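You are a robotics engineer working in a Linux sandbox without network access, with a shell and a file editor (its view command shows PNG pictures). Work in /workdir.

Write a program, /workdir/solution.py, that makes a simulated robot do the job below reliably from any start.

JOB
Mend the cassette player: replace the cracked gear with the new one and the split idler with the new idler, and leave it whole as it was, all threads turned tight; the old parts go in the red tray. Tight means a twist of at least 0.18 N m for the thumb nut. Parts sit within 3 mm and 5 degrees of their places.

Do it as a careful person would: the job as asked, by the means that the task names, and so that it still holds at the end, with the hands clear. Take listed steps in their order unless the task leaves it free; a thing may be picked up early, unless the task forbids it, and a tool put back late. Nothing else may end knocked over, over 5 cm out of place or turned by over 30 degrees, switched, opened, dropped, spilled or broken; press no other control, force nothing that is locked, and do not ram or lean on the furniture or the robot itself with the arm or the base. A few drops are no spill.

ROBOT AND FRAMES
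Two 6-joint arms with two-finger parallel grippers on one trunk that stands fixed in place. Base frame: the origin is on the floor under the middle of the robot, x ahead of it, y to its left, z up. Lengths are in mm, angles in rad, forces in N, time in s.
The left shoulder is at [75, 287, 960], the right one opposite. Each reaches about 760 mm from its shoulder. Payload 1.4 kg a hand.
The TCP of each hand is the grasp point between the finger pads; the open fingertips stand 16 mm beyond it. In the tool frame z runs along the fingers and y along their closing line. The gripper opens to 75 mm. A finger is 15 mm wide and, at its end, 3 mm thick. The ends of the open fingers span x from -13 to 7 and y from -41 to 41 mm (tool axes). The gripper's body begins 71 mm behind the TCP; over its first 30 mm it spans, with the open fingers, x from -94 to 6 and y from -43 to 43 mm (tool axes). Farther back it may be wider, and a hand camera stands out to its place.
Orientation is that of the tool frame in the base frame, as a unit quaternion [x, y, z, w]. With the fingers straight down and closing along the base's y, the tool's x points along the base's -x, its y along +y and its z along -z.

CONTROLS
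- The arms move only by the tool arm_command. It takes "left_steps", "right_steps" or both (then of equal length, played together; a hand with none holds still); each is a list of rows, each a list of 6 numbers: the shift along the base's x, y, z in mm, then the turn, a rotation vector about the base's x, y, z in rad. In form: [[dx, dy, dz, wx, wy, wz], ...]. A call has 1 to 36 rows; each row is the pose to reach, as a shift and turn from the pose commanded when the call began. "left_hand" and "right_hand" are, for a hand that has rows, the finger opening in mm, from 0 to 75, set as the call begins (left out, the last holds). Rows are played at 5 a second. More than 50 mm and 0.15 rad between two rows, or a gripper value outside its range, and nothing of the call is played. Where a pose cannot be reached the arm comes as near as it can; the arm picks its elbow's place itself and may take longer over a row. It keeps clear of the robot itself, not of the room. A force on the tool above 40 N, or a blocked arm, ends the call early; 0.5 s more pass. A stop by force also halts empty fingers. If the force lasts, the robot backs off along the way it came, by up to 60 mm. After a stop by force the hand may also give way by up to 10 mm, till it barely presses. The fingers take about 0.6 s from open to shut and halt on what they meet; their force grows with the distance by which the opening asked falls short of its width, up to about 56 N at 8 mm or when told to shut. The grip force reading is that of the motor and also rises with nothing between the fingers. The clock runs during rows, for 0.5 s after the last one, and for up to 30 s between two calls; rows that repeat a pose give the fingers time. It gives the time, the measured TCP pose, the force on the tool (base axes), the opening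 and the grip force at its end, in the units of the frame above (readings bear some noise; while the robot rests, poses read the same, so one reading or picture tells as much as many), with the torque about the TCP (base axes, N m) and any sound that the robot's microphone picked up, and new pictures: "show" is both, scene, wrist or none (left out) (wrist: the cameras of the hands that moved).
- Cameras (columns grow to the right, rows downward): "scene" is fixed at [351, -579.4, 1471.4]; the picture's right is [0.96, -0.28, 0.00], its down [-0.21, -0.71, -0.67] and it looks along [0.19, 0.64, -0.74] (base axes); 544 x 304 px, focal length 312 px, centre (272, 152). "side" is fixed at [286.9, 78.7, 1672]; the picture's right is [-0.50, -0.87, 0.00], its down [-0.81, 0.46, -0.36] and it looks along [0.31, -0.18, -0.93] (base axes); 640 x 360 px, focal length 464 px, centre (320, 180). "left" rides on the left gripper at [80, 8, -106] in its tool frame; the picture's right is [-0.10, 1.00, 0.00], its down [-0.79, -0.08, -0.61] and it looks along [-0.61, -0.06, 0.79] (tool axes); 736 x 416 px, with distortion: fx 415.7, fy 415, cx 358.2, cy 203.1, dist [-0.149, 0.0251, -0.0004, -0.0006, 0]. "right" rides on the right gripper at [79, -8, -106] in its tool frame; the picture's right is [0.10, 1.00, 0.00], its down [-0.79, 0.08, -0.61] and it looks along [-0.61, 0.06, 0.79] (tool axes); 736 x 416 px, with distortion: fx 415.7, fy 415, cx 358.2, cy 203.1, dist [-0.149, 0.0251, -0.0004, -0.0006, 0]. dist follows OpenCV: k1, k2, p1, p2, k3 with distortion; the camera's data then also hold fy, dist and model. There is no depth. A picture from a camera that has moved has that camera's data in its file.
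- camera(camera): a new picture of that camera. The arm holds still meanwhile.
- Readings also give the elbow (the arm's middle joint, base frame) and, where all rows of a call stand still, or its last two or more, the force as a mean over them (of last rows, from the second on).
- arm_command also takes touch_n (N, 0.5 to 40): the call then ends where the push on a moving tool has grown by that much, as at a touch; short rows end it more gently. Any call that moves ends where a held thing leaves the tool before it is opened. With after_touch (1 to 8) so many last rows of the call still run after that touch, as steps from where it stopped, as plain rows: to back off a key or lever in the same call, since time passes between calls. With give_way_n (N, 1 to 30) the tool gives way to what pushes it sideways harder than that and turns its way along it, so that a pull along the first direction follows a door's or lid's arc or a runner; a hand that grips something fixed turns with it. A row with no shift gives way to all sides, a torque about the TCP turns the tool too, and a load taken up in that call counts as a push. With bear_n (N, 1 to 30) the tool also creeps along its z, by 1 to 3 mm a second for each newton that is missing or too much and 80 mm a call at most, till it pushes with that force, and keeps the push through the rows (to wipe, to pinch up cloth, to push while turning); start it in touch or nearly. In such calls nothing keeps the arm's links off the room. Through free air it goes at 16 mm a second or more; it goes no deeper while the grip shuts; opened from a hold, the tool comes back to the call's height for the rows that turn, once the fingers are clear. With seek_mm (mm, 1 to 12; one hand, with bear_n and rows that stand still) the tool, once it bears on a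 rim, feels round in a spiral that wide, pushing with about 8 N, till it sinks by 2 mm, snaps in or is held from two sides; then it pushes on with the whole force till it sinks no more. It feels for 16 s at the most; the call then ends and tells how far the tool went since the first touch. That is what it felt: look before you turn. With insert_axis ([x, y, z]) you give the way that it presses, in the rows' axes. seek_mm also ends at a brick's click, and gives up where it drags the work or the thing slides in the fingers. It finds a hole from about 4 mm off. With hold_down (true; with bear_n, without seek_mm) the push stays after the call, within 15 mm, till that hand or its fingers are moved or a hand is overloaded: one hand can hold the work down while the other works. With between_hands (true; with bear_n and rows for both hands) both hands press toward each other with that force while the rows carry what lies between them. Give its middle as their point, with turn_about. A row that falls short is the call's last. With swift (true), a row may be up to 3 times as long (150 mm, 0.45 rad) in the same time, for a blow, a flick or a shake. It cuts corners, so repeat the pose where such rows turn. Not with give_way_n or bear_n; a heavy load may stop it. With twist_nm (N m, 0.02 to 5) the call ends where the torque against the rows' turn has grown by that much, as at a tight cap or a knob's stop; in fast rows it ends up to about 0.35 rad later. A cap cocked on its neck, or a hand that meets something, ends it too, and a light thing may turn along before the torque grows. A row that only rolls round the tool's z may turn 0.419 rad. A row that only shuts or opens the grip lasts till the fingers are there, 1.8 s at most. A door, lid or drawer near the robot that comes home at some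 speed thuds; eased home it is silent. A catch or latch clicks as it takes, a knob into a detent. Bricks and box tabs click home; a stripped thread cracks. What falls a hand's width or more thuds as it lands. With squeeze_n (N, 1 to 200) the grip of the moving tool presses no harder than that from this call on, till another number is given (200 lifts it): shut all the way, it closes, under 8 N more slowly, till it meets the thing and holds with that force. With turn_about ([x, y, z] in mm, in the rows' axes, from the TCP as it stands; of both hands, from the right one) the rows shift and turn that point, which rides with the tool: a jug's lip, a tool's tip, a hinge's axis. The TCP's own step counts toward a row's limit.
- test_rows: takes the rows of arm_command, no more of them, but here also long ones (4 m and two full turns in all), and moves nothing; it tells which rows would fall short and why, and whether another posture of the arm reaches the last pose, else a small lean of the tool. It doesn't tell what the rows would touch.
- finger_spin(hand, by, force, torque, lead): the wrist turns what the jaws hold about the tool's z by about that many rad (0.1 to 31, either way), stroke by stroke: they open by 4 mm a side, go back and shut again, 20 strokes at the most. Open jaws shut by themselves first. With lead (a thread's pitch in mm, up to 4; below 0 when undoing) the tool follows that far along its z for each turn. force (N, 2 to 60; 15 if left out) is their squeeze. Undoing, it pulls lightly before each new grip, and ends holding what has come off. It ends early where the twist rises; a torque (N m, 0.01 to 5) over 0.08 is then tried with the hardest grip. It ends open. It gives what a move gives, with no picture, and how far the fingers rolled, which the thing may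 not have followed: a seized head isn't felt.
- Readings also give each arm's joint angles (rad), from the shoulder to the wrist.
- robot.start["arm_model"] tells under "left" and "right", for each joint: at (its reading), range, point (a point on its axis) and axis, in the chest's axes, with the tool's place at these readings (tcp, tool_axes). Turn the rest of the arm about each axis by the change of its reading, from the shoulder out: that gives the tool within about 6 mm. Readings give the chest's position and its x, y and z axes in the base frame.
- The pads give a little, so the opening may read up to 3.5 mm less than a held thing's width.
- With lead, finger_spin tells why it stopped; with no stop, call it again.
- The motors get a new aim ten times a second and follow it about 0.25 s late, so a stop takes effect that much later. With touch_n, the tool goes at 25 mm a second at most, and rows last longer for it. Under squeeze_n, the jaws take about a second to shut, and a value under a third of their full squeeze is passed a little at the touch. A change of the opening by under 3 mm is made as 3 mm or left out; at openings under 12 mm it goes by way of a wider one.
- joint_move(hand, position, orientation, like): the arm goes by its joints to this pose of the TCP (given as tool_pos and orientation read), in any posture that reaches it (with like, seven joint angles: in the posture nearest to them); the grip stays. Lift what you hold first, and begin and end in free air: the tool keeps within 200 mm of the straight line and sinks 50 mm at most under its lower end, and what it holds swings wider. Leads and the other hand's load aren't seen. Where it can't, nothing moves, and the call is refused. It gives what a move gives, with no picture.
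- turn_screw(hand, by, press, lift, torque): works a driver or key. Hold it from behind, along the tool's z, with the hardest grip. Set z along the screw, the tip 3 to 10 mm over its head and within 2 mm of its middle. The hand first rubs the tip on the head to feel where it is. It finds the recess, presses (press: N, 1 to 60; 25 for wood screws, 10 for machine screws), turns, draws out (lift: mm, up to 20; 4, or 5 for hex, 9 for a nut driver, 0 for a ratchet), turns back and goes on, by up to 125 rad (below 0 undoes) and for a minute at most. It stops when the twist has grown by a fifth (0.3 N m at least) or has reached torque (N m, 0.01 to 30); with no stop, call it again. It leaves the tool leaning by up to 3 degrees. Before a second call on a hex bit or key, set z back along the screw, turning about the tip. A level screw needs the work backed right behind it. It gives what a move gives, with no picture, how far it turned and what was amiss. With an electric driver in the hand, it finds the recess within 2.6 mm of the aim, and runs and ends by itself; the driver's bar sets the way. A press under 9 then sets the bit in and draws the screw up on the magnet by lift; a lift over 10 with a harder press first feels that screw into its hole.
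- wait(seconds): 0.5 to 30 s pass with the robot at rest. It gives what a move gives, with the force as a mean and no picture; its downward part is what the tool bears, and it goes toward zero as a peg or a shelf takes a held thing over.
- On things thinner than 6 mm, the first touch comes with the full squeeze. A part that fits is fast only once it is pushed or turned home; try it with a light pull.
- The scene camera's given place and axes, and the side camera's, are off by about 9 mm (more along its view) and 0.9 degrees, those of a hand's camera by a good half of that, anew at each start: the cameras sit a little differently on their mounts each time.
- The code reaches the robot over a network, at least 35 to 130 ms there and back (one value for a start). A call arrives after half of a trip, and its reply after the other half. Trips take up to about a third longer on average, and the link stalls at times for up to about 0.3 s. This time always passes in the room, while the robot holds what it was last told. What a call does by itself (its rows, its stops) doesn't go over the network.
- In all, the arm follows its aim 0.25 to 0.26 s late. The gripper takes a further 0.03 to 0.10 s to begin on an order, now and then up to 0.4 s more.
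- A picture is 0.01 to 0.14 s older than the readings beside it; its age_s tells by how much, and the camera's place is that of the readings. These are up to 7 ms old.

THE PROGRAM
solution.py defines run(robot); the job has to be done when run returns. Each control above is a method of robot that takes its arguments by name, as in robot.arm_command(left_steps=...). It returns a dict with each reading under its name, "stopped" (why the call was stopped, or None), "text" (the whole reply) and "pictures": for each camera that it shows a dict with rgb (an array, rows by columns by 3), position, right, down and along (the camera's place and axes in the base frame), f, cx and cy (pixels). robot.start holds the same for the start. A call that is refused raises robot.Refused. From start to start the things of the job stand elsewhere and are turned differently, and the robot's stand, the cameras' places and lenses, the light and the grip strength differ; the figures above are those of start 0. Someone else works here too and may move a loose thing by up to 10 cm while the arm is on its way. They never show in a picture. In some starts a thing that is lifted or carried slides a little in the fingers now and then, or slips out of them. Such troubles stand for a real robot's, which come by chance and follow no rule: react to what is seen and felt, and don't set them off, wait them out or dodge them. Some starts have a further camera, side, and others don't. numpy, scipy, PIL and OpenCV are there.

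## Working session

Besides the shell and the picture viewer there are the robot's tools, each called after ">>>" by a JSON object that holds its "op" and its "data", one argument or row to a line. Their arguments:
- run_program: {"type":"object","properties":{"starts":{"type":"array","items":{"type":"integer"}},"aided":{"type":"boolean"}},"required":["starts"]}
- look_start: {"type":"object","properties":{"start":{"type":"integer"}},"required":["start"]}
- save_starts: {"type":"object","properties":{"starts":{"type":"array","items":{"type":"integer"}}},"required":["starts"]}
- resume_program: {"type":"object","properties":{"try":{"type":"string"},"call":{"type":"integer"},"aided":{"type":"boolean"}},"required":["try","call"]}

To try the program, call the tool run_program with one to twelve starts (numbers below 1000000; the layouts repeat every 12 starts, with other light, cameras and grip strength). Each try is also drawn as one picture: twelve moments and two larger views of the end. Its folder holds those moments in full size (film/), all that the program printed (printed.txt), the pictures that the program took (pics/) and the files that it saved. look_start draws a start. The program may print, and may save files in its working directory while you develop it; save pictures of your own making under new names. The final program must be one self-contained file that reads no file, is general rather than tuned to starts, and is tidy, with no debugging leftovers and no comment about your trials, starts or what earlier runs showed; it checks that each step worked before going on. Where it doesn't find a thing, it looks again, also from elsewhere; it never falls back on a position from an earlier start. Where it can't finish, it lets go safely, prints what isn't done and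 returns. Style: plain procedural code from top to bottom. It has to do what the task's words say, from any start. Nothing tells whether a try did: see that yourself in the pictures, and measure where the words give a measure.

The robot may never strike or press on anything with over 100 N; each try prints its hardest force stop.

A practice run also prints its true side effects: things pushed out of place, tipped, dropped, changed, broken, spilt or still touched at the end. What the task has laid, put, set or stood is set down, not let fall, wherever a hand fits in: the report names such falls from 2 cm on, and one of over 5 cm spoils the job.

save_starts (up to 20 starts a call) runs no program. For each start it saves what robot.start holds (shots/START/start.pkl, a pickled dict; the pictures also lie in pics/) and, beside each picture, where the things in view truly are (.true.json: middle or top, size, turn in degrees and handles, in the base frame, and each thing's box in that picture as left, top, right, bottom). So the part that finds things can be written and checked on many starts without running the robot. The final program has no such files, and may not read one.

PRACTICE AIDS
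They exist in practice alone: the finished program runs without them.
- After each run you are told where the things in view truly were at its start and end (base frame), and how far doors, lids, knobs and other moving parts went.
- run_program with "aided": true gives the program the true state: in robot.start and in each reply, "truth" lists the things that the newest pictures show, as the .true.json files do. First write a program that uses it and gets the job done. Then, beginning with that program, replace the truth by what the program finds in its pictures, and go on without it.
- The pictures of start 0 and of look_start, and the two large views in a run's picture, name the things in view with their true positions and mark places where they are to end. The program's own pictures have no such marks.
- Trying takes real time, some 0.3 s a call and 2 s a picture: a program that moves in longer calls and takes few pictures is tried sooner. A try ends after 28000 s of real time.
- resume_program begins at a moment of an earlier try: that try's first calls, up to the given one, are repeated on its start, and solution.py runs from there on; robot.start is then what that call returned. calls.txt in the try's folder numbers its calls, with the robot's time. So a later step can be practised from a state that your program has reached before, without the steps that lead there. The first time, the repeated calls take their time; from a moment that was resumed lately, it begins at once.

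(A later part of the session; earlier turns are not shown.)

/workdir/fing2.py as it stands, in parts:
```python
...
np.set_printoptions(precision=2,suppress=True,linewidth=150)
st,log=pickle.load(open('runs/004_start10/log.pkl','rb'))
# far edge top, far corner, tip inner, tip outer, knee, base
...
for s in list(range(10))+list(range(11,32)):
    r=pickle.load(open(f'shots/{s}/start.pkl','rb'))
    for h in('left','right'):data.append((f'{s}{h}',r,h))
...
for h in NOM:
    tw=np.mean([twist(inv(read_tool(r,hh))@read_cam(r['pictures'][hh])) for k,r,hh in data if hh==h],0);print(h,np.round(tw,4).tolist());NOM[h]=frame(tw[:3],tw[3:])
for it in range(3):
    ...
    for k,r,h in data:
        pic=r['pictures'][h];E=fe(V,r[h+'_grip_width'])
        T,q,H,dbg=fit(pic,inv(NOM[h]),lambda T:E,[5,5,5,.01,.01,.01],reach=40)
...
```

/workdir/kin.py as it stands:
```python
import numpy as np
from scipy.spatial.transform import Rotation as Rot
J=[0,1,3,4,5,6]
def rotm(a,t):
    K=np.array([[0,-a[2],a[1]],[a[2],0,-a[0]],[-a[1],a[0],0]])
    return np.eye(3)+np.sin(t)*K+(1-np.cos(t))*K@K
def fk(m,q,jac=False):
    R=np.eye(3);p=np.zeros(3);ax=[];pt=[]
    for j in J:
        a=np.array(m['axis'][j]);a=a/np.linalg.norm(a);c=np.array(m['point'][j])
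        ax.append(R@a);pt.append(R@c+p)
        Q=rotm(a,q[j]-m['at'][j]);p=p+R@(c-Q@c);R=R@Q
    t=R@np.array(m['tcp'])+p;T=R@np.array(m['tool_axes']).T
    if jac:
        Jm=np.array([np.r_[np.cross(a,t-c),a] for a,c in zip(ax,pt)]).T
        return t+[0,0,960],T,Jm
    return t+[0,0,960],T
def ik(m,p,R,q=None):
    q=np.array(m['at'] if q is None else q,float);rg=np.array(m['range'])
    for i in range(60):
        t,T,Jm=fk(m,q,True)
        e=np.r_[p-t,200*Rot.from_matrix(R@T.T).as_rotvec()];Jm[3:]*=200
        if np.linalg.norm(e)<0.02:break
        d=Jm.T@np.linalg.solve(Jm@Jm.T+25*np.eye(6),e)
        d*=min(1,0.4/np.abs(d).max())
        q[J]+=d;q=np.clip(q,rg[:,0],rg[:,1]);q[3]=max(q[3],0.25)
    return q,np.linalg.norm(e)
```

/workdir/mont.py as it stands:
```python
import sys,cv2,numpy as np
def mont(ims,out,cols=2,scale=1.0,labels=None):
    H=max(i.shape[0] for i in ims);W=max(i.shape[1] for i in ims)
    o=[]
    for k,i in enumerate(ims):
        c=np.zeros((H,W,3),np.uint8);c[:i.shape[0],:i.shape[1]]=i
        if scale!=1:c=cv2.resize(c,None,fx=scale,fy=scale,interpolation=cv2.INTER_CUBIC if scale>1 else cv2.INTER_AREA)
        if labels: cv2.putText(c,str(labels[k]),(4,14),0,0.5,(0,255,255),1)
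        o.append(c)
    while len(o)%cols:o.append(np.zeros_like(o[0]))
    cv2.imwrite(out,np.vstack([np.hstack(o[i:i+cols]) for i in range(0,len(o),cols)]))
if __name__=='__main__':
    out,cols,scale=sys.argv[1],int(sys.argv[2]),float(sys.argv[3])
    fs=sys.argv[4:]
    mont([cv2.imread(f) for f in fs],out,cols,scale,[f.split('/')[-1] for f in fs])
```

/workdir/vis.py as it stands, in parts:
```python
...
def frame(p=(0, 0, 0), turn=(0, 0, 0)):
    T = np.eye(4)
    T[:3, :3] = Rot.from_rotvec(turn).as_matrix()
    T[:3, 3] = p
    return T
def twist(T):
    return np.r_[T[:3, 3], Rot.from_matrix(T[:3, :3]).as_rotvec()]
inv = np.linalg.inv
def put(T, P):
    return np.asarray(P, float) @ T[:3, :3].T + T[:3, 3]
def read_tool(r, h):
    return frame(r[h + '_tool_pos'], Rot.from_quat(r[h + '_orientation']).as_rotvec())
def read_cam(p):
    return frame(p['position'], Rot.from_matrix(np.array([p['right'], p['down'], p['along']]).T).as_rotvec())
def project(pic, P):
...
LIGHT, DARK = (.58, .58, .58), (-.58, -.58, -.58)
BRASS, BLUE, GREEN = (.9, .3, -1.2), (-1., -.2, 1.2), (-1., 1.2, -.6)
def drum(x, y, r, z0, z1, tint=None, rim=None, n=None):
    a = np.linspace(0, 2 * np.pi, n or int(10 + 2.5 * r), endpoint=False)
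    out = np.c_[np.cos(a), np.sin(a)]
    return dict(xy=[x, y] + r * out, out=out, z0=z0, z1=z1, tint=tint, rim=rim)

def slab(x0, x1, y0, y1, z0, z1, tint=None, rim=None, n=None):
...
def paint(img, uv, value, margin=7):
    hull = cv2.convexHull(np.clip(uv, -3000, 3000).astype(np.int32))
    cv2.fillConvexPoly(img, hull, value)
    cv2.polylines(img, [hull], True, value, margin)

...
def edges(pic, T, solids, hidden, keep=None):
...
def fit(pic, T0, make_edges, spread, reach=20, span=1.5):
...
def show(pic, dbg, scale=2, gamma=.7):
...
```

View /workdir/v/a.png

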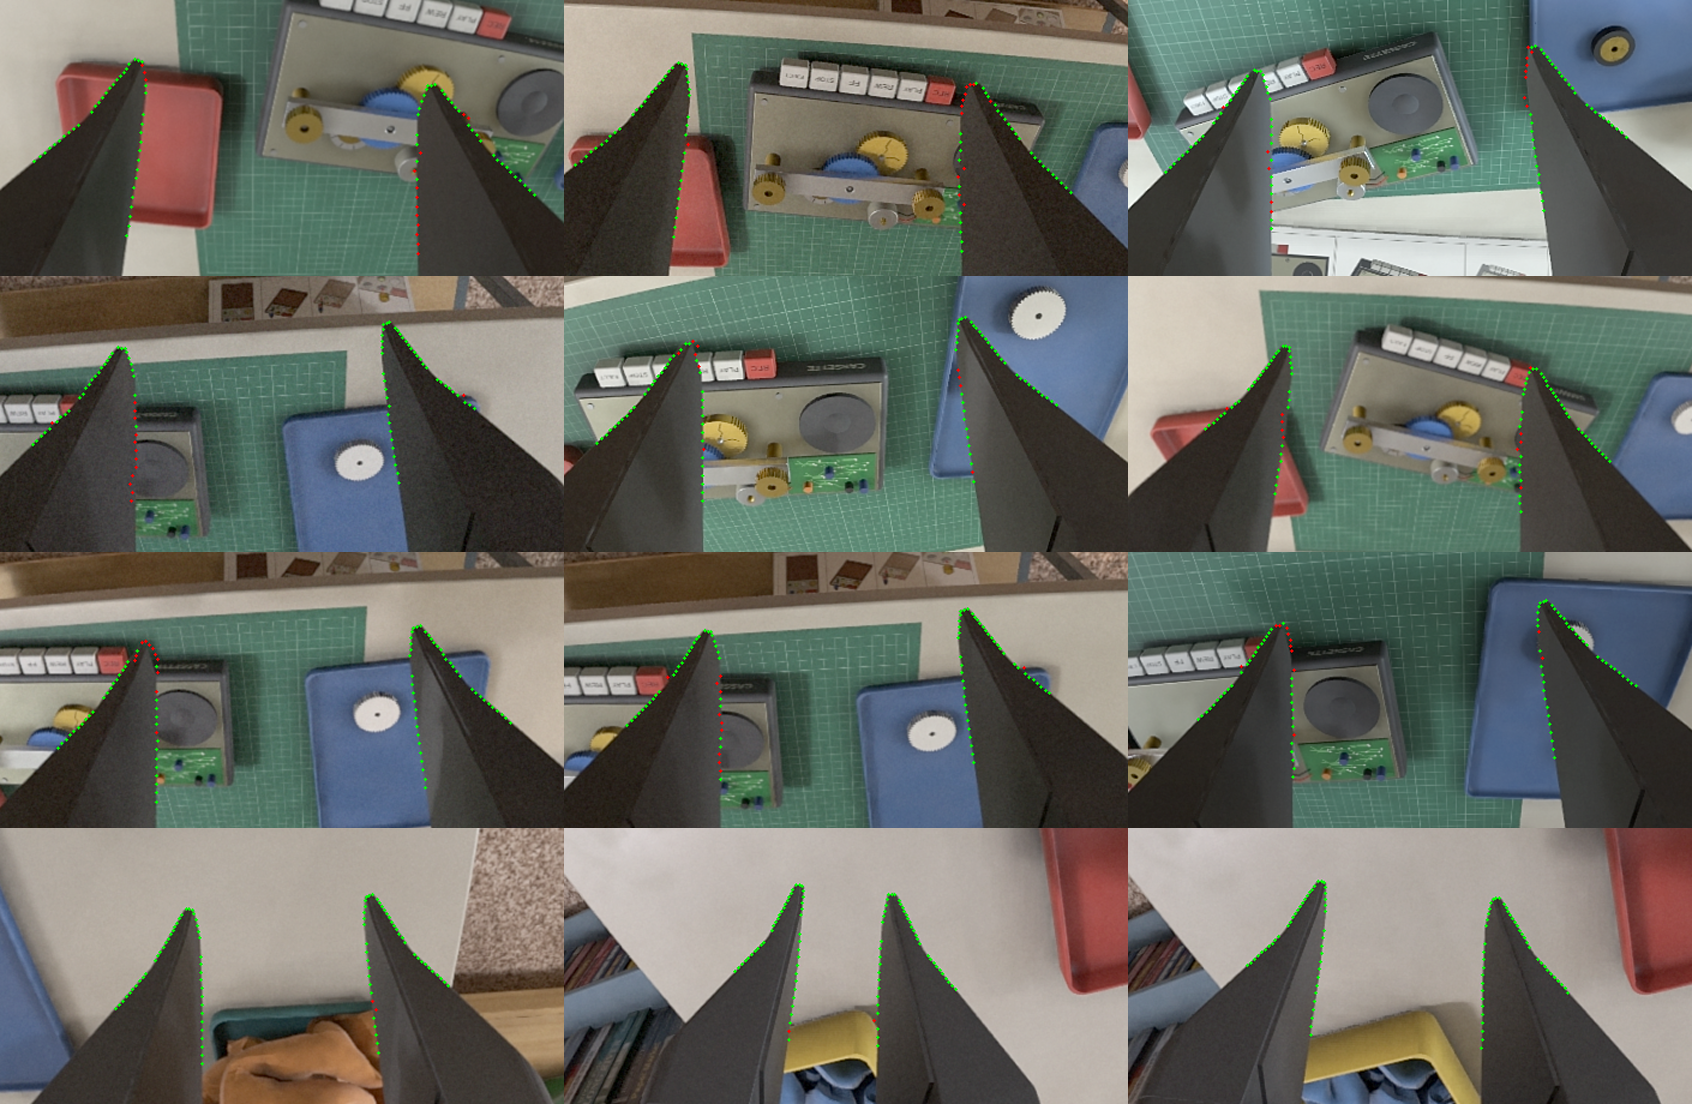

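```bash
cd /workdir; cat >> vis.py <<'E'

FINGER = np.array([[-31.5, .6, -18.4], [-5.2, -.05, 14.6], [5.6, .35, 16], [6.75, 2.6, 15.2], [6.8, 7.4, -12], [6.9, 12.6, -24.9]])
def finger_edges(opening):
    rows = []
    for side in (1, -1):
        V = (FINGER + [0, opening / 2, 0]) * [1, side, 1]
        for a, b, n in zip(V, V[1:], (14, 5, 3, 12, 8)):
            rows.append(np.c_[a + np.linspace(.12, .88, n)[:, None] * (b - a), np.tile((a - b) * side / np.linalg.norm(b - a), (n, 1)), np.tile(DARK, (n, 1))])
    return np.vstack(rows)
def finger_mask(pic, mount, opening):
    mask = np.zeros(pic['rgb'].shape[:2], np.uint8)
    for side in (1, -1):
        for V in (FINGER[:5], np.array([FINGER[0], FINGER[4], [7, 0, -12], [7, 28, -58], [7, 30, -72], [-70, 0, -72], [7, 0, -72]])):
            paint(mask, project(pic, put(inv(mount), (V + [0, opening / 2, 0]) * [1, side, 1])), 1)
    paint(mask, project(pic, put(inv(mount), [[7, y, z] for y in np.linspace(-70, 70, 9) for z in (-59, -90)])), 1)
    return mask > 0
E
cat > pm.py <<'E'
import pickle,cv2,numpy as np,sys
from vis import *
from mont import mont
from scipy.optimize import least_squares
np.set_printoptions(precision=2,suppress=True,linewidth=150)
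st,log=pickle.load(open('runs/004_start10/log.pkl','rb'))
for s in range(4):
    r=pickle.load(open(f'shots/{s}/start.pkl','rb'));print(twist(inv(read_tool(r,'right'))@read_cam(r['pictures']['right'])))
h='right'
ms=[]
for i in (6,7,8):
    r=log[i];pic=r['pictures'][h];M0=inv(read_tool(r,h))@read_cam(pic);E=finger_edges(r[h+'_grip_width'])
    T,q,H,_=fit(pic,inv(M0),lambda T:E,[5,5,7,.006,.006,.006],reach=40);ms.append(twist(inv(T)));print(q,ms[-1]*[1,1,1,57.3,57.3,57.3])
M=frame(ms[0][:3],ms[0][3:])
par=dict(px0=-152.5,px1=84,py0=-63,py1=63.3,pz=31.5,sx=-118,sy=-26,sr=31,sz=35,bx0=-150,bx1=-70,by0=12.5,by1=60.5,bz=33,
 s1x=76.2,s1y=-57.3,s2x=-75,s2y=-57,s3x=76.7,s3y=57.5,scr=2.7,scz=32.7,mx=-38.5,my=46.7,mr=13,mz=48,
 nr=12.2,nh=3.2,nAx=-65,nBx=65,nAy=0,nBy=0,gr=20.5,gx=-24.1,gy=-21.9,rr=24.5,rz0=44,rz1=52,postr=5.5,bh=3,ix=20.6,iy=20.5,ir=17.5,ic=11,barw=11,barl=78)
def model(p):
    g=type('g',(),p)
    S=[slab(g.px0,g.px1,g.py0,g.py1,g.pz-.01,g.pz,LIGHT,n=(70,40)),drum(g.sx,g.sy,g.sr,g.pz,g.sz,DARK,n=70),slab(g.bx0,g.bx1,g.by0,g.by1,g.pz,g.bz,GREEN,n=(26,16))]
    S+=[drum(x,y,g.scr,g.pz,g.scz,(-.4,.2,1.2),n=12) for x,y in((g.s1x,g.s1y),(g.s2x,g.s2y),(g.s3x,g.s3y))]
    S+=[drum(g.mx,g.my,g.mr,g.pz,g.mz,(-1,-.6,1.7),n=36)]
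    S+=[drum(x,y,g.nr,61,75,BRASS,n=40) for x,y in((g.nAx,g.nAy),(g.nBx,g.nBy))]
    S+=[drum(x,y,g.nh,75,75.02,DARK,n=16) for x,y in((g.nAx,g.nAy),(g.nBx,g.nBy))]
    S+=[drum(g.gx,g.gy,g.gr,33,42,BRASS,n=60),drum(0,0,g.rr,g.rz0,g.rz1,BLUE,n=60)]
    S+=[drum(x,0,g.postr,g.pz,53,BRASS,n=20) for x in(-65,65)]
    S+=[slab(-g.barl,g.barl,-g.barw,g.barw,53,61,(-.6,-.4,1.4),n=(50,8)),drum(0,0,g.bh,61,61.02,DARK,n=16),drum(g.ix,g.iy,g.ir,33,42,None),drum(g.ix,g.iy,g.ic,42,42.02,BRASS,n=30)]
    return S
W=frame([467.6,-131,740],[0,0,np.radians(-93.9)])
views=[i for i in range(11,66) if 'right' in log[i]['pictures']]
poses={}
for i in views:
    r=log[i];T=read_tool(r,h);C=np.eye(4);C[:3,:3]=Rot.from_rotvec(np.radians([-4.3,-1.2,4.2])).as_matrix()@T[:3,:3];C[:3,3]=T[:3,3]+[0,0,3]
    poses[i]=inv(C@M)@W
names=list(par)
for it in range(3):
    S=model(par);out={}
    for i in views:
        pic=log[i]['pictures'][h];hid=finger_mask(pic,M,log[i][h+'_grip_width'])
        T,q,H,dbg=fit(pic,poses[i],lambda T:edges(pic,T,S,hid),[10,10,10,.05,.05,.05],reach=48 if it==0 else 6)
        out[i]=(q,dbg);poses[i]=T
    print(np.array([out[i][0] for i in views]))
    good=[i for i in views if out[i][0]>.55]
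    def pts(S,E):
        P=np.zeros((len(E),3))
        for k,s in enumerate(S):
            m=E[:,10]==k;P[m,:2]=s['xy'][E[m,11].astype(int)];P[m,2]=np.where(E[m,12]>0,s['z0'],s['z1'])
        return P
    def rv(i,S,y):
        E,uv,nrm,w=out[i][1];return ((project(log[i]['pictures'][h],put(poses[i]@frame(y[:3],y[3:]),pts(S,E)))-uv)*nrm).sum(1)*w
    for gn in range(2):
        x0=np.array([par[n] for n in names],float);S=model(par);Sd=[model({**par,n:par[n]+1e-3}) for n in names]
        A=np.diag([1/.02**2 if n in('nAx','nBx') else 1/.3**2 if n in('nAy','nBy') else 1/25 for n in names]);b=np.zeros(len(names));rs=[]
        for i in good:
            r0=rv(i,S,np.zeros(6));Jp=np.stack([(rv(i,s,np.zeros(6))-r0)/1e-3 for s in Sd],1);Jy=np.stack([(rv(i,S,d)-r0)/1e-5 for d in np.eye(6)*1e-5],1)
            Q=np.linalg.qr(Jy)[0];Jp=Jp-Q@(Q.T@Jp);r0=r0-Q@(Q.T@r0);A+=Jp.T@Jp;b-=Jp.T@r0;rs.append(r0)
        dx=np.linalg.solve(A,b);par={n:float(v) for n,v in zip(names,x0+dx)}
    print('rms',np.sqrt(np.mean(np.concatenate(rs)**2)),{n:round(v,2) for n,v in par.items()})
pickle.dump((par,poses,M,{i:out[i][0] for i in views}),open('pm.pkl','wb'))
o=sorted(views,key=lambda i:out[i][0])
mont([show(log[i]['pictures'][h],[out[i][1]],1) for i in o[:3]+o[-1:]],'v/a.png',2,1.2)
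E
time python3 pm.py
```

```text
[  79.35   -7.97 -106.72   -0.53   -0.48    1.41]
[  79.26   -8.01 -106.28   -0.54   -0.48    1.41]
[  79.56   -8.   -106.3    -0.53   -0.48    1.42]
[  79.67   -8.32 -106.21   -0.53   -0.48    1.42]
0.857626631717548 [  82.5    -9.29 -114.08  -30.38  -27.95   80.67]
0.8600955238451873 [  82.44   -9.2  -113.98  -30.37  -27.94   80.73]
0.8403244762330314 [  82.23   -9.11 -113.53  -30.38  -27.95   80.78]
[0.62 0.64 0.58 0.62 0.55 0.63 0.57 0.59 0.56 0.63 0.59 0.59 0.56 0.58 0.61 0.6  0.57 0.69 0.58 0.57 0.63 0.58 0.69 0.61 0.59 0.61 0.6  0.64 0.61
 0.6  0.59 0.59 0.59 0.6  0.59 0.6  0.59 0.59 0.59 0.59 0.59 0.59]
rms 0.22677363647989726 {'px0': -153.36, 'px1': 83.6, 'py0': -63.39, 'py1': 63.16, 'pz': 31.78, 'sx': -118.37, 'sy': -25.85, 'sr': 30.88, 'sz': 35.96, 'bx0': -150.31, 'bx1': -70.58, 'by0': 12.09, 'by1': 59.97, 'bz': 32.65, 's1x': 76.03, 's1y': -56.9, 's2x': -74.87, 's2y': -56.68, 's3x': 75.93, 's3y': 57.57, 'scr': 2.12, 'scz': 33.46, 'mx': -38.77, 'my': 46.74, 'mr': 13.41, 'mz': 45.23, 'nr': 12.4, 'nh': 3.09, 'nAx': -65.0, 'nBx': 64.98, 'nAy': 0.1, 'nBy': 0.06, 'gr': 20.61, 'gx': -24.11, 'gy': -22.0, 'rr': 24.83, 'rz0': 44.1, 'rz1': 51.61, 'postr': 5.72, 'bh': 3.08, 'ix': 20.57, 'iy': 20.2, 'ir': 17.5, 'ic': 11.53, 'barw': 10.85, 'barl': 77.78}
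[0.69 0.7  0.68 0.68 0.62 0.72 0.63 0.69 0.62 0.7  0.64 0.68 0.64 0.66 0.66 0.68 0.63 0.74 0.66 0.65 0.69 0.69 0.74 0.67 0.67 0.68 0.69 0.71 0.68
 0.68 0.66 0.66 0.67 0.67 0.66 0.66 0.67 0.66 0.66 0.66 0.66 0.66]
rms 0.22906064750674904 {'px0': -153.68, 'px1': 83.59, 'py0': -63.53, 'py1': 63.24, 'pz': 31.87, 'sx': -118.59, 'sy': -25.93, 'sr': 30.9, 'sz': 36.17, 'bx0': -150.64, 'bx1': -70.84, 'by0': 12.06, 'by1': 59.97, 'bz': 32.76, 's1x': 76.25, 's1y': -56.88, 's2x': -75.09, 's2y': -56.8, 's3x': 75.95, 's3y': 58.1, 'scr': 2.11, 'scz': 33.34, 'mx': -38.97, 'my': 46.8, 'mr': 13.61, 'mz': 44.77, 'nr': 12.6, 'nh': 3.04, 'nAx': -64.99, 'nBx': 64.96, 'nAy': 0.04, 'nBy': -0.03, 'gr': 20.74, 'gx': -24.1, 'gy': -22.04, 'rr': 25.04, 'rz0': 44.07, 'rz1': 51.38, 'postr': 5.79, 'bh': 3.12, 'ix': 20.52, 'iy': 20.13, 'ir': 17.5, 'ic': 11.67, 'barw': 10.85, 'barl': 77.84}
[0.7  0.69 0.7  0.68 0.63 0.73 0.64 0.69 0.63 0.7  0.65 0.69 0.66 0.67 0.65 0.69 0.64 0.74 0.68 0.66 0.7  0.7  0.73 0.68 0.68 0.69 0.7  0.71 0.68
 0.69 0.67 0.67 0.68 0.68 0.67 0.67 0.67 0.68 0.67 0.67 0.67 0.66]
rms 0.21907560836642417 {'px0': -153.82, 'px1': 83.63, 'py0': -63.58, 'py1': 63.31, 'pz': 31.86, 'sx': -118.69, 'sy': -25.95, 'sr': 30.92, 'sz': 36.18, 'bx0': -150.76, 'bx1': -70.91, 'by0': 12.08, 'by1': 60.01, 'bz': 32.77, 's1x': 76.37, 's1y': -56.86, 's2x': -75.2, 's2y': -56.83, 's3x': 75.99, 's3y': 58.29, 'scr': 2.12, 'scz': 33.23, 'mx': -39.02, 'my': 46.82, 'mr': 13.66, 'mz': 44.71, 'nr': 12.7, 'nh': 3.03, 'nAx': -64.98, 'nBx': 64.94, 'nAy': 0.01, 'nBy': -0.08, 'gr': 20.82, 'gx': -24.08, 'gy': -22.06, 'rr': 25.13, 'rz0': 44.1, 'rz1': 51.29, 'postr': 5.82, 'bh': 3.12, 'ix': 20.51, 'iy': 20.16, 'ir': 17.5, 'ic': 11.68, 'barw': 10.86, 'barl': 77.88}
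real	0m8.624s
user	0m12.839s
sys	0m0.207s
```

View /workdir/v/a.png

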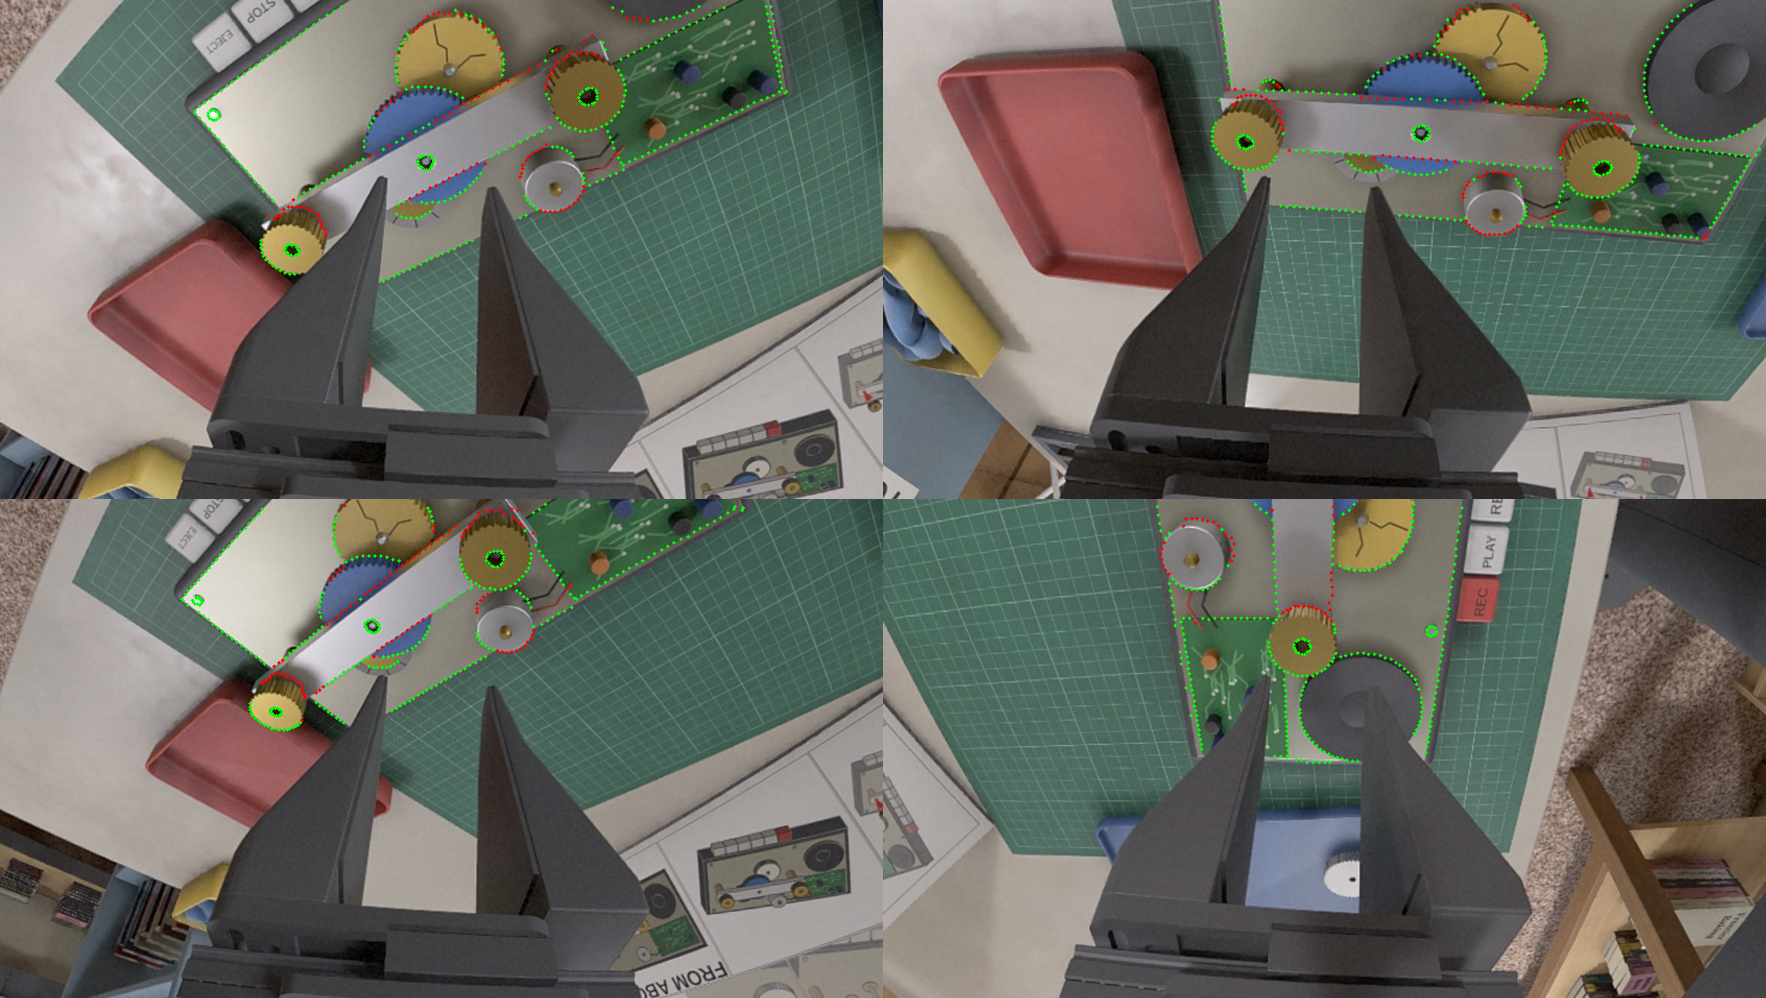

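```bash
cd /workdir; cat > km.py <<'E'
import pickle,numpy as np
from vis import *
from kin import *
from scipy.optimize import least_squares
np.set_printoptions(precision=2,suppress=True,linewidth=170)
st,log=pickle.load(open('runs/004_start10/log.pkl','rb'))
par,poses,M,qual=pickle.load(open('pm.pkl','rb'))
h='right';m=st['arm_model'][h]
W=frame([467.6,-131,740],[0,0,np.radians(-93.9)])
M0=frame([79.36,-7.86,-106.44],[-.5334,-.4835,1.4152])
V=sorted(poses)
def FK(q):
    p,R=fk(m,q);T=np.eye(4);T[:3,:3]=R;T[:3,3]=p;return T
Q={i:np.array(log[i][h+'_joint angles']) for i in V}
prev={i:np.array(log[i-1][h+'_joint angles']) for i in V}
def grav(q):
    p,R,Jm=fk(m,q,True)
    a1=q[1];a2=q[1]+q[3]-0.24
    com=p+R@np.array([-40,0,-130.]);out=np.zeros(6)
    # lever of hand com
    Jc=Jm[:3]+np.cross(Jm[3:].T,com-p).T
    out=-Jc[2]/300
    out[1]+=(np.sin(a1)*264*1.5+np.sin(a2)*120)/300; out[2]+=np.sin(a2)*120/300
    return out
G={i:grav(Q[i]) for i in V}
def run(use):
    def res(x,raw=False):
        r=[]
        for i in V:
            q=Q[i].copy();d=x[:6].copy()
            if 'sag' in use:d+=x[12:18]*G[i]
            if 'back' in use:d+=x[18:24]*np.sign(Q[i]-prev[i])[J]
            if 'gain' in use:d+=x[24:30]*(Q[i]-np.array(m['at']))[J]
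            if 'sin' in use:d+=x[36:42]*np.sin(Q[i][J])+x[42:48]*np.cos(Q[i][J])
            q[J]+=d
            T=read_cam(log[i]['pictures'][h])@inv(M0)@inv(FK(Q[i]))@FK(q) if 'x' in use else FK(q)
            if 'base' in use:T=frame(x[30:33],x[33:36]*[1,1,0])@T
            Ttrue=W@inv(poses[i])@inv(M@frame(x[6:9],x[9:12]))
            e=np.r_[Ttrue[:3,3]-T[:3,3],np.degrees(Rot.from_matrix(Ttrue[:3,:3]@T[:3,:3].T).as_rotvec())*4];r.append(e)
        if raw:return np.array(r)/[1,1,1,4,4,4]
        return np.r_[np.ravel(r),x*.01,x[6:9]/5,x[9:12]/.02]
    s=least_squares(res,np.zeros(48));e=res(s.x,True)
    print(use,'sd',e.std(0));x=s.x
    print('  off',np.degrees(x[:6]),'mount',x[6:9],np.degrees(x[9:12]),'sag',np.degrees(x[12:18]),'back',np.degrees(x[18:24]),'gain',x[24:30]*100,'base',x[30:33],np.degrees(x[33:36]))
    return e
for u in (['x'],['x','base'],['x','sag'],['x','sag','base'],['x','sag','back','base'],['x','sag','gain','base'],['x','sag','sin','base'],['x','sag','gain','back','base']):e=run(u)
for i,r in zip(V,e):print(i,r,Q[i][J])
E
time python3 km.py
```

```text
['x'] sd [0.85 0.97 0.49 0.12 0.11 0.15]
  off [ 1.54  1.6  -1.09  0.09  3.93 -2.51] mount [ 0.11  3.23 -3.61] [-0.17 -0.07 -0.05] sag [0. 0. 0. 0. 0. 0.] back [0. 0. 0. 0. 0. 0.] gain [0. 0. 0. 0. 0. 0.] base [0. 0. 0.] [0. 0. 0.]
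['x', 'base'] sd [0.48 0.77 0.36 0.09 0.09 0.14]
  off [ 0.89  1.66 -0.16  0.49  3.34 -3.1 ] mount [ 0.35  1.19 -1.28] [-0.33 -0.08 -0.1 ] sag [-0. -0.  0. -0.  0. -0.] back [-0.  0. -0. -0.  0. -0.] gain [ 0. -0. -0.  0.  0.  0.] base [25.29  6.72 -4.2 ] [ 0.04 -1.41  0.  ]
['x', 'sag'] sd [0.77 0.94 0.46 0.13 0.12 0.15]
  off [ 1.54  1.92  1.43  0.27  3.92 -2.49] mount [ 0.09  2.87 -3.26] [-0.22 -0.08 -0.06] sag [-0.   -0.1  -2.19  3.6  -3.57  9.8 ] back [0. 0. 0. 0. 0. 0.] gain [0. 0. 0. 0. 0. 0.] base [0. 0. 0.] [0. 0. 0.]
['x', 'sag', 'base'] sd [0.48 0.71 0.3  0.07 0.08 0.14]
  off [ 0.99 -0.08  3.77  1.27  3.45 -3.03] mount [ 0.28 -0.13  0.44] [-0.27 -0.08 -0.09] sag [ 0.    0.39 -3.16  5.16  7.67 40.21] back [ 0. -0. -0.  0.  0.  0.] gain [ 0. -0. -0. -0.  0. -0.] base [30.31 10.26 -7.6 ] [ 0.22 -1.58  0.  ]
['x', 'sag', 'back', 'base'] sd [0.3  0.31 0.29 0.06 0.07 0.05]
  off [ 1.07  0.24  1.91  1.1   3.32 -2.93] mount [0.24 0.18 0.66] [-0.27 -0.08 -0.1 ] sag [ 0.    0.33 -1.79  3.6   5.21 16.67] back [-0.12 -0.02  0.   -0.03 -0.03 -0.01] gain [ 0. -0. -0.  0.  0. -0.] base [27.2   5.76 -6.52] [ 0.03 -1.44  0.  ]
['x', 'sag', 'gain', 'base'] sd [0.45 0.7  0.29 0.06 0.07 0.12]
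  off [ 1.2   3.62  0.81  0.36  3.51 -2.99] mount [ 0.24  0.9  -0.4 ] [-0.27 -0.08 -0.08] sag [ 0.   -1.13 -0.73  4.24  4.65 -5.75] back [ 0. -0.  0. -0.  0.  0.] gain [-1.15  3.16 -0.    0.48 -0.65 -0.04] base [23.71  7.73 -1.32] [ 0.16 -1.33  0.  ]
['x', 'sag', 'sin', 'base'] sd [0.44 0.7  0.29 0.06 0.07 0.12]
  off [ 0.09  4.02 -0.87  2.19  8.71 -2.98] mount [ 0.21  0.78 -0.16] [-0.28 -0.09 -0.08] sag [-0.   -2.11  1.6   0.75  3.29 -5.55] back [-0. -0. -0.  0.  0. -0.] gain [-0. -0. -0. -0. -0.  0.] base [24.07  7.37 -0.46] [ 0.15 -1.34  0.  ]
['x', 'sag', 'gain', 'back', 'base'] sd [0.28 0.3  0.26 0.06 0.06 0.05]
  off [ 1.15  3.43  0.3   0.35  3.37 -2.89] mount [0.22 0.26 0.68] [-0.3  -0.08 -0.09] sag [-0.   -1.07 -0.17  4.19  2.03  9.94] back [-0.11 -0.02  0.   -0.04 -0.03 -0.01] gain [-0.28  2.99 -0.15  0.78 -0.76 -0.01] base [25.37  5.28 -0.7 ] [ 0.05 -1.39  0.  ]
12 [ 0.02  0.12 -0.01 -0.02 -0.04  0.02] [ 0.33  0.6   1.41  1.06  1.5  -0.45]
13 [-0.81 -0.22 -0.87 -0.11  0.17  0.01] [ 0.49  1.1   0.54  1.51  1.66 -0.03]
14 [-0.04  0.21  0.4   0.05  0.09  0.04] [ 0.49  0.76  1.31  1.09  1.67 -0.98]
15 [-0.06  0.09 -0.28 -0.08  0.04  0.03] [ 0.56  0.92  0.88  1.29  1.56 -0.15]
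16 [-0.19  0.07 -0.04  0.03  0.04  0.03] [0.3  0.79 1.19 1.16 1.48 1.08]
17 [ 0.04  0.07 -0.04 -0.05 -0.02  0.  ] [ 0.45  0.7   1.33  0.99  1.53 -0.11]
18 [ 0.51 -0.71 -0.33  0.08  0.03 -0.07] [0.43 0.8  1.05 1.25 1.7  1.36]
19 [-0.13  0.06 -0.21  0.01  0.    0.05] [0.37 0.78 1.19 1.09 1.69 0.17]
20 [-0.31  0.28 -0.03 -0.03 -0.04  0.02] [0.32 0.8  1.16 1.18 1.68 0.59]
21 [ 0.14 -0.15  0.12 -0.03 -0.1  -0.05] [0.34 0.96 0.82 1.32 1.46 0.18]
22 [-0.38  0.4  -0.45 -0.    0.02  0.04] [ 0.48  0.76  1.22  1.12  1.53 -0.66]
23 [-0.64  0.04 -0.2  -0.04  0.13  0.06] [0.39 0.88 1.1  1.15 1.49 1.23]
24 [ 0.41  0.09  0.48  0.15 -0.08 -0.  ] [0.42 0.99 0.77 1.38 1.63 1.17]
25 [-0.04 -0.13 -0.04 -0.06 -0.02 -0.01] [0.33 0.76 1.29 1.04 1.54 0.7 ]
26 [ 0.09  0.24  0.17 -0.05 -0.02  0.  ] [ 0.59  0.85  1.02  1.33  1.66 -0.42]
27 [-0.28  0.19  0.07 -0.    0.05  0.02] [0.5  0.99 0.85 1.34 1.63 0.63]
28 [-0.21 -0.09  0.06  0.01 -0.05  0.07] [0.37 0.6  1.43 1.03 1.59 1.18]
29 [-0.15  0.16  0.08 -0.05  0.13 -0.02] [ 0.58  0.95  0.85  1.32  1.55 -0.74]
30 [-0.01 -0.04 -0.38  0.05 -0.03  0.  ] [0.25 0.71 1.31 0.98 1.53 0.19]
31 [ 0.28  0.02 -0.11  0.03 -0.08 -0.05] [0.29 0.72 1.19 1.25 1.66 1.25]
32 [-0.05 -0.12 -0.21 -0.08  0.02 -0.05] [0.41 0.73 1.19 1.15 1.66 0.43]
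33 [ 0.15  0.2  -0.17  0.15  0.12 -0.01] [ 0.49  0.77  1.25  1.17  1.63 -1.03]
34 [ 0.21 -0.06  0.55  0.07 -0.13  0.  ] [ 0.56  1.07  0.57  1.42  1.68 -0.31]
35 [ 0.18 -0.19  0.53  0.03 -0.05  0.11] [ 0.49  0.62  1.44  0.99  1.61 -0.53]
36 [-0.01 -0.16 -0.07 -0.05 -0.04 -0.01] [0.53 0.87 1.09 1.15 1.51 0.11]
37 [ 0.01 -0.23  0.15  0.11  0.09  0.04] [0.42 0.79 1.16 1.2  1.54 0.62]
38 [-0.09 -0.68 -0.01  0.01 -0.   -0.03] [ 0.33  0.73  1.33  0.95  1.56 -0.02]
39 [-0.4  -0.18 -0.22 -0.08 -0.    0.01] [ 0.65  0.81  1.09  1.2   1.72 -0.85]
40 [ 0.93 -0.81  0.08  0.01  0.03 -0.19] [ 0.52  0.8   1.14  1.21  1.63 -0.96]
41 [ 0.01  0.09 -0.19 -0.04  0.01  0.07] [ 0.29  0.78  1.22  1.07  1.52 -0.08]
43 [ 0.14  0.01  0.1   0.01 -0.01 -0.02] [0.41 0.92 0.98 1.25 1.57 0.12]
45 [-0.02  0.59  0.06  0.04 -0.02  0.04] [0.42 0.89 1.   1.23 1.57 0.12]
47 [-0.14  0.55 -0.12  0.03 -0.02  0.03] [0.42 0.92 0.98 1.26 1.57 0.12]
49 [ 0.19  0.26  0.26  0.02 -0.03 -0.03] [0.41 0.9  0.99 1.24 1.57 0.11]
51 [ 0.19 -0.62  0.2   0.   -0.01 -0.09] [0.41 0.9  1.01 1.24 1.57 0.11]
53 [ 0.22 -0.34  0.28  0.02 -0.01 -0.09] [0.41 0.9  0.99 1.25 1.57 0.12]
55 [ 0.13  0.17  0.22  0.   -0.05 -0.02] [0.41 0.89 1.   1.24 1.57 0.12]
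57 [ 0.1   0.23 -0.04 -0.01 -0.04  0.03] [0.42 0.92 0.99 1.25 1.58 0.12]
59 [ 0.1  -0.12 -0.05 -0.04 -0.02 -0.05] [0.41 0.92 0.99 1.25 1.57 0.12]
61 [-0.01  0.35  0.14 -0.03 -0.05  0.03] [0.42 0.89 1.01 1.23 1.58 0.12]
63 [-0.02  0.12 -0.07 -0.06 -0.02 -0.02] [0.42 0.9  1.   1.24 1.58 0.12]
65 [-0.1   0.25  0.18 -0.07 -0.02  0.03] [0.41 0.91 0.98 1.25 1.57 0.12]
real	0m52.228s
user	0m57.510s
sys	0m0.109s
```

```bash
cd /workdir; cat > tmp5.py <<'E'
import pickle,cv2,numpy as np
from vis import *
from mont import mont
ims=[]
for s in range(12):
    r=pickle.load(open(f'shots/{s}/start.pkl','rb'))
    k=1.6
    X,Y=np.meshgrid(np.arange(900,200,-k),np.arange(500,-520,-k),indexing='ij')
    outs=[]
    for c in ('side','scene'):
        pic=r['pictures'][c];uv=project(pic,put(inv(read_cam(pic)),np.stack([X,Y,X*0+742],-1)))
        outs.append(cv2.remap(pic['rgb'][:,:,::-1].copy(),uv.astype(np.float32),None,cv2.INTER_LINEAR))
    im=np.where(outs[0].max(2,keepdims=True)>0,outs[0],outs[1]).copy()
    for sg in(1,-1):
        for R,col in((486,(0,255,255)),(530,(255,0,255))):cv2.circle(im,(int((500-300*sg)/k),int(840/k)),int(R/k),col,1)
    for x in range(300,900,100):cv2.putText(im,str(x),(2,int((900-x)/k)+4),0,.4,(255,255,0));cv2.line(im,(30,int((900-x)/k)),(60,int((900-x)/k)),(255,255,0))
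    ims.append(im)
mont(ims,'v/a.png',3,1,list(range(12)))
E
python3 tmp5.py
```

```text
(no output)
```

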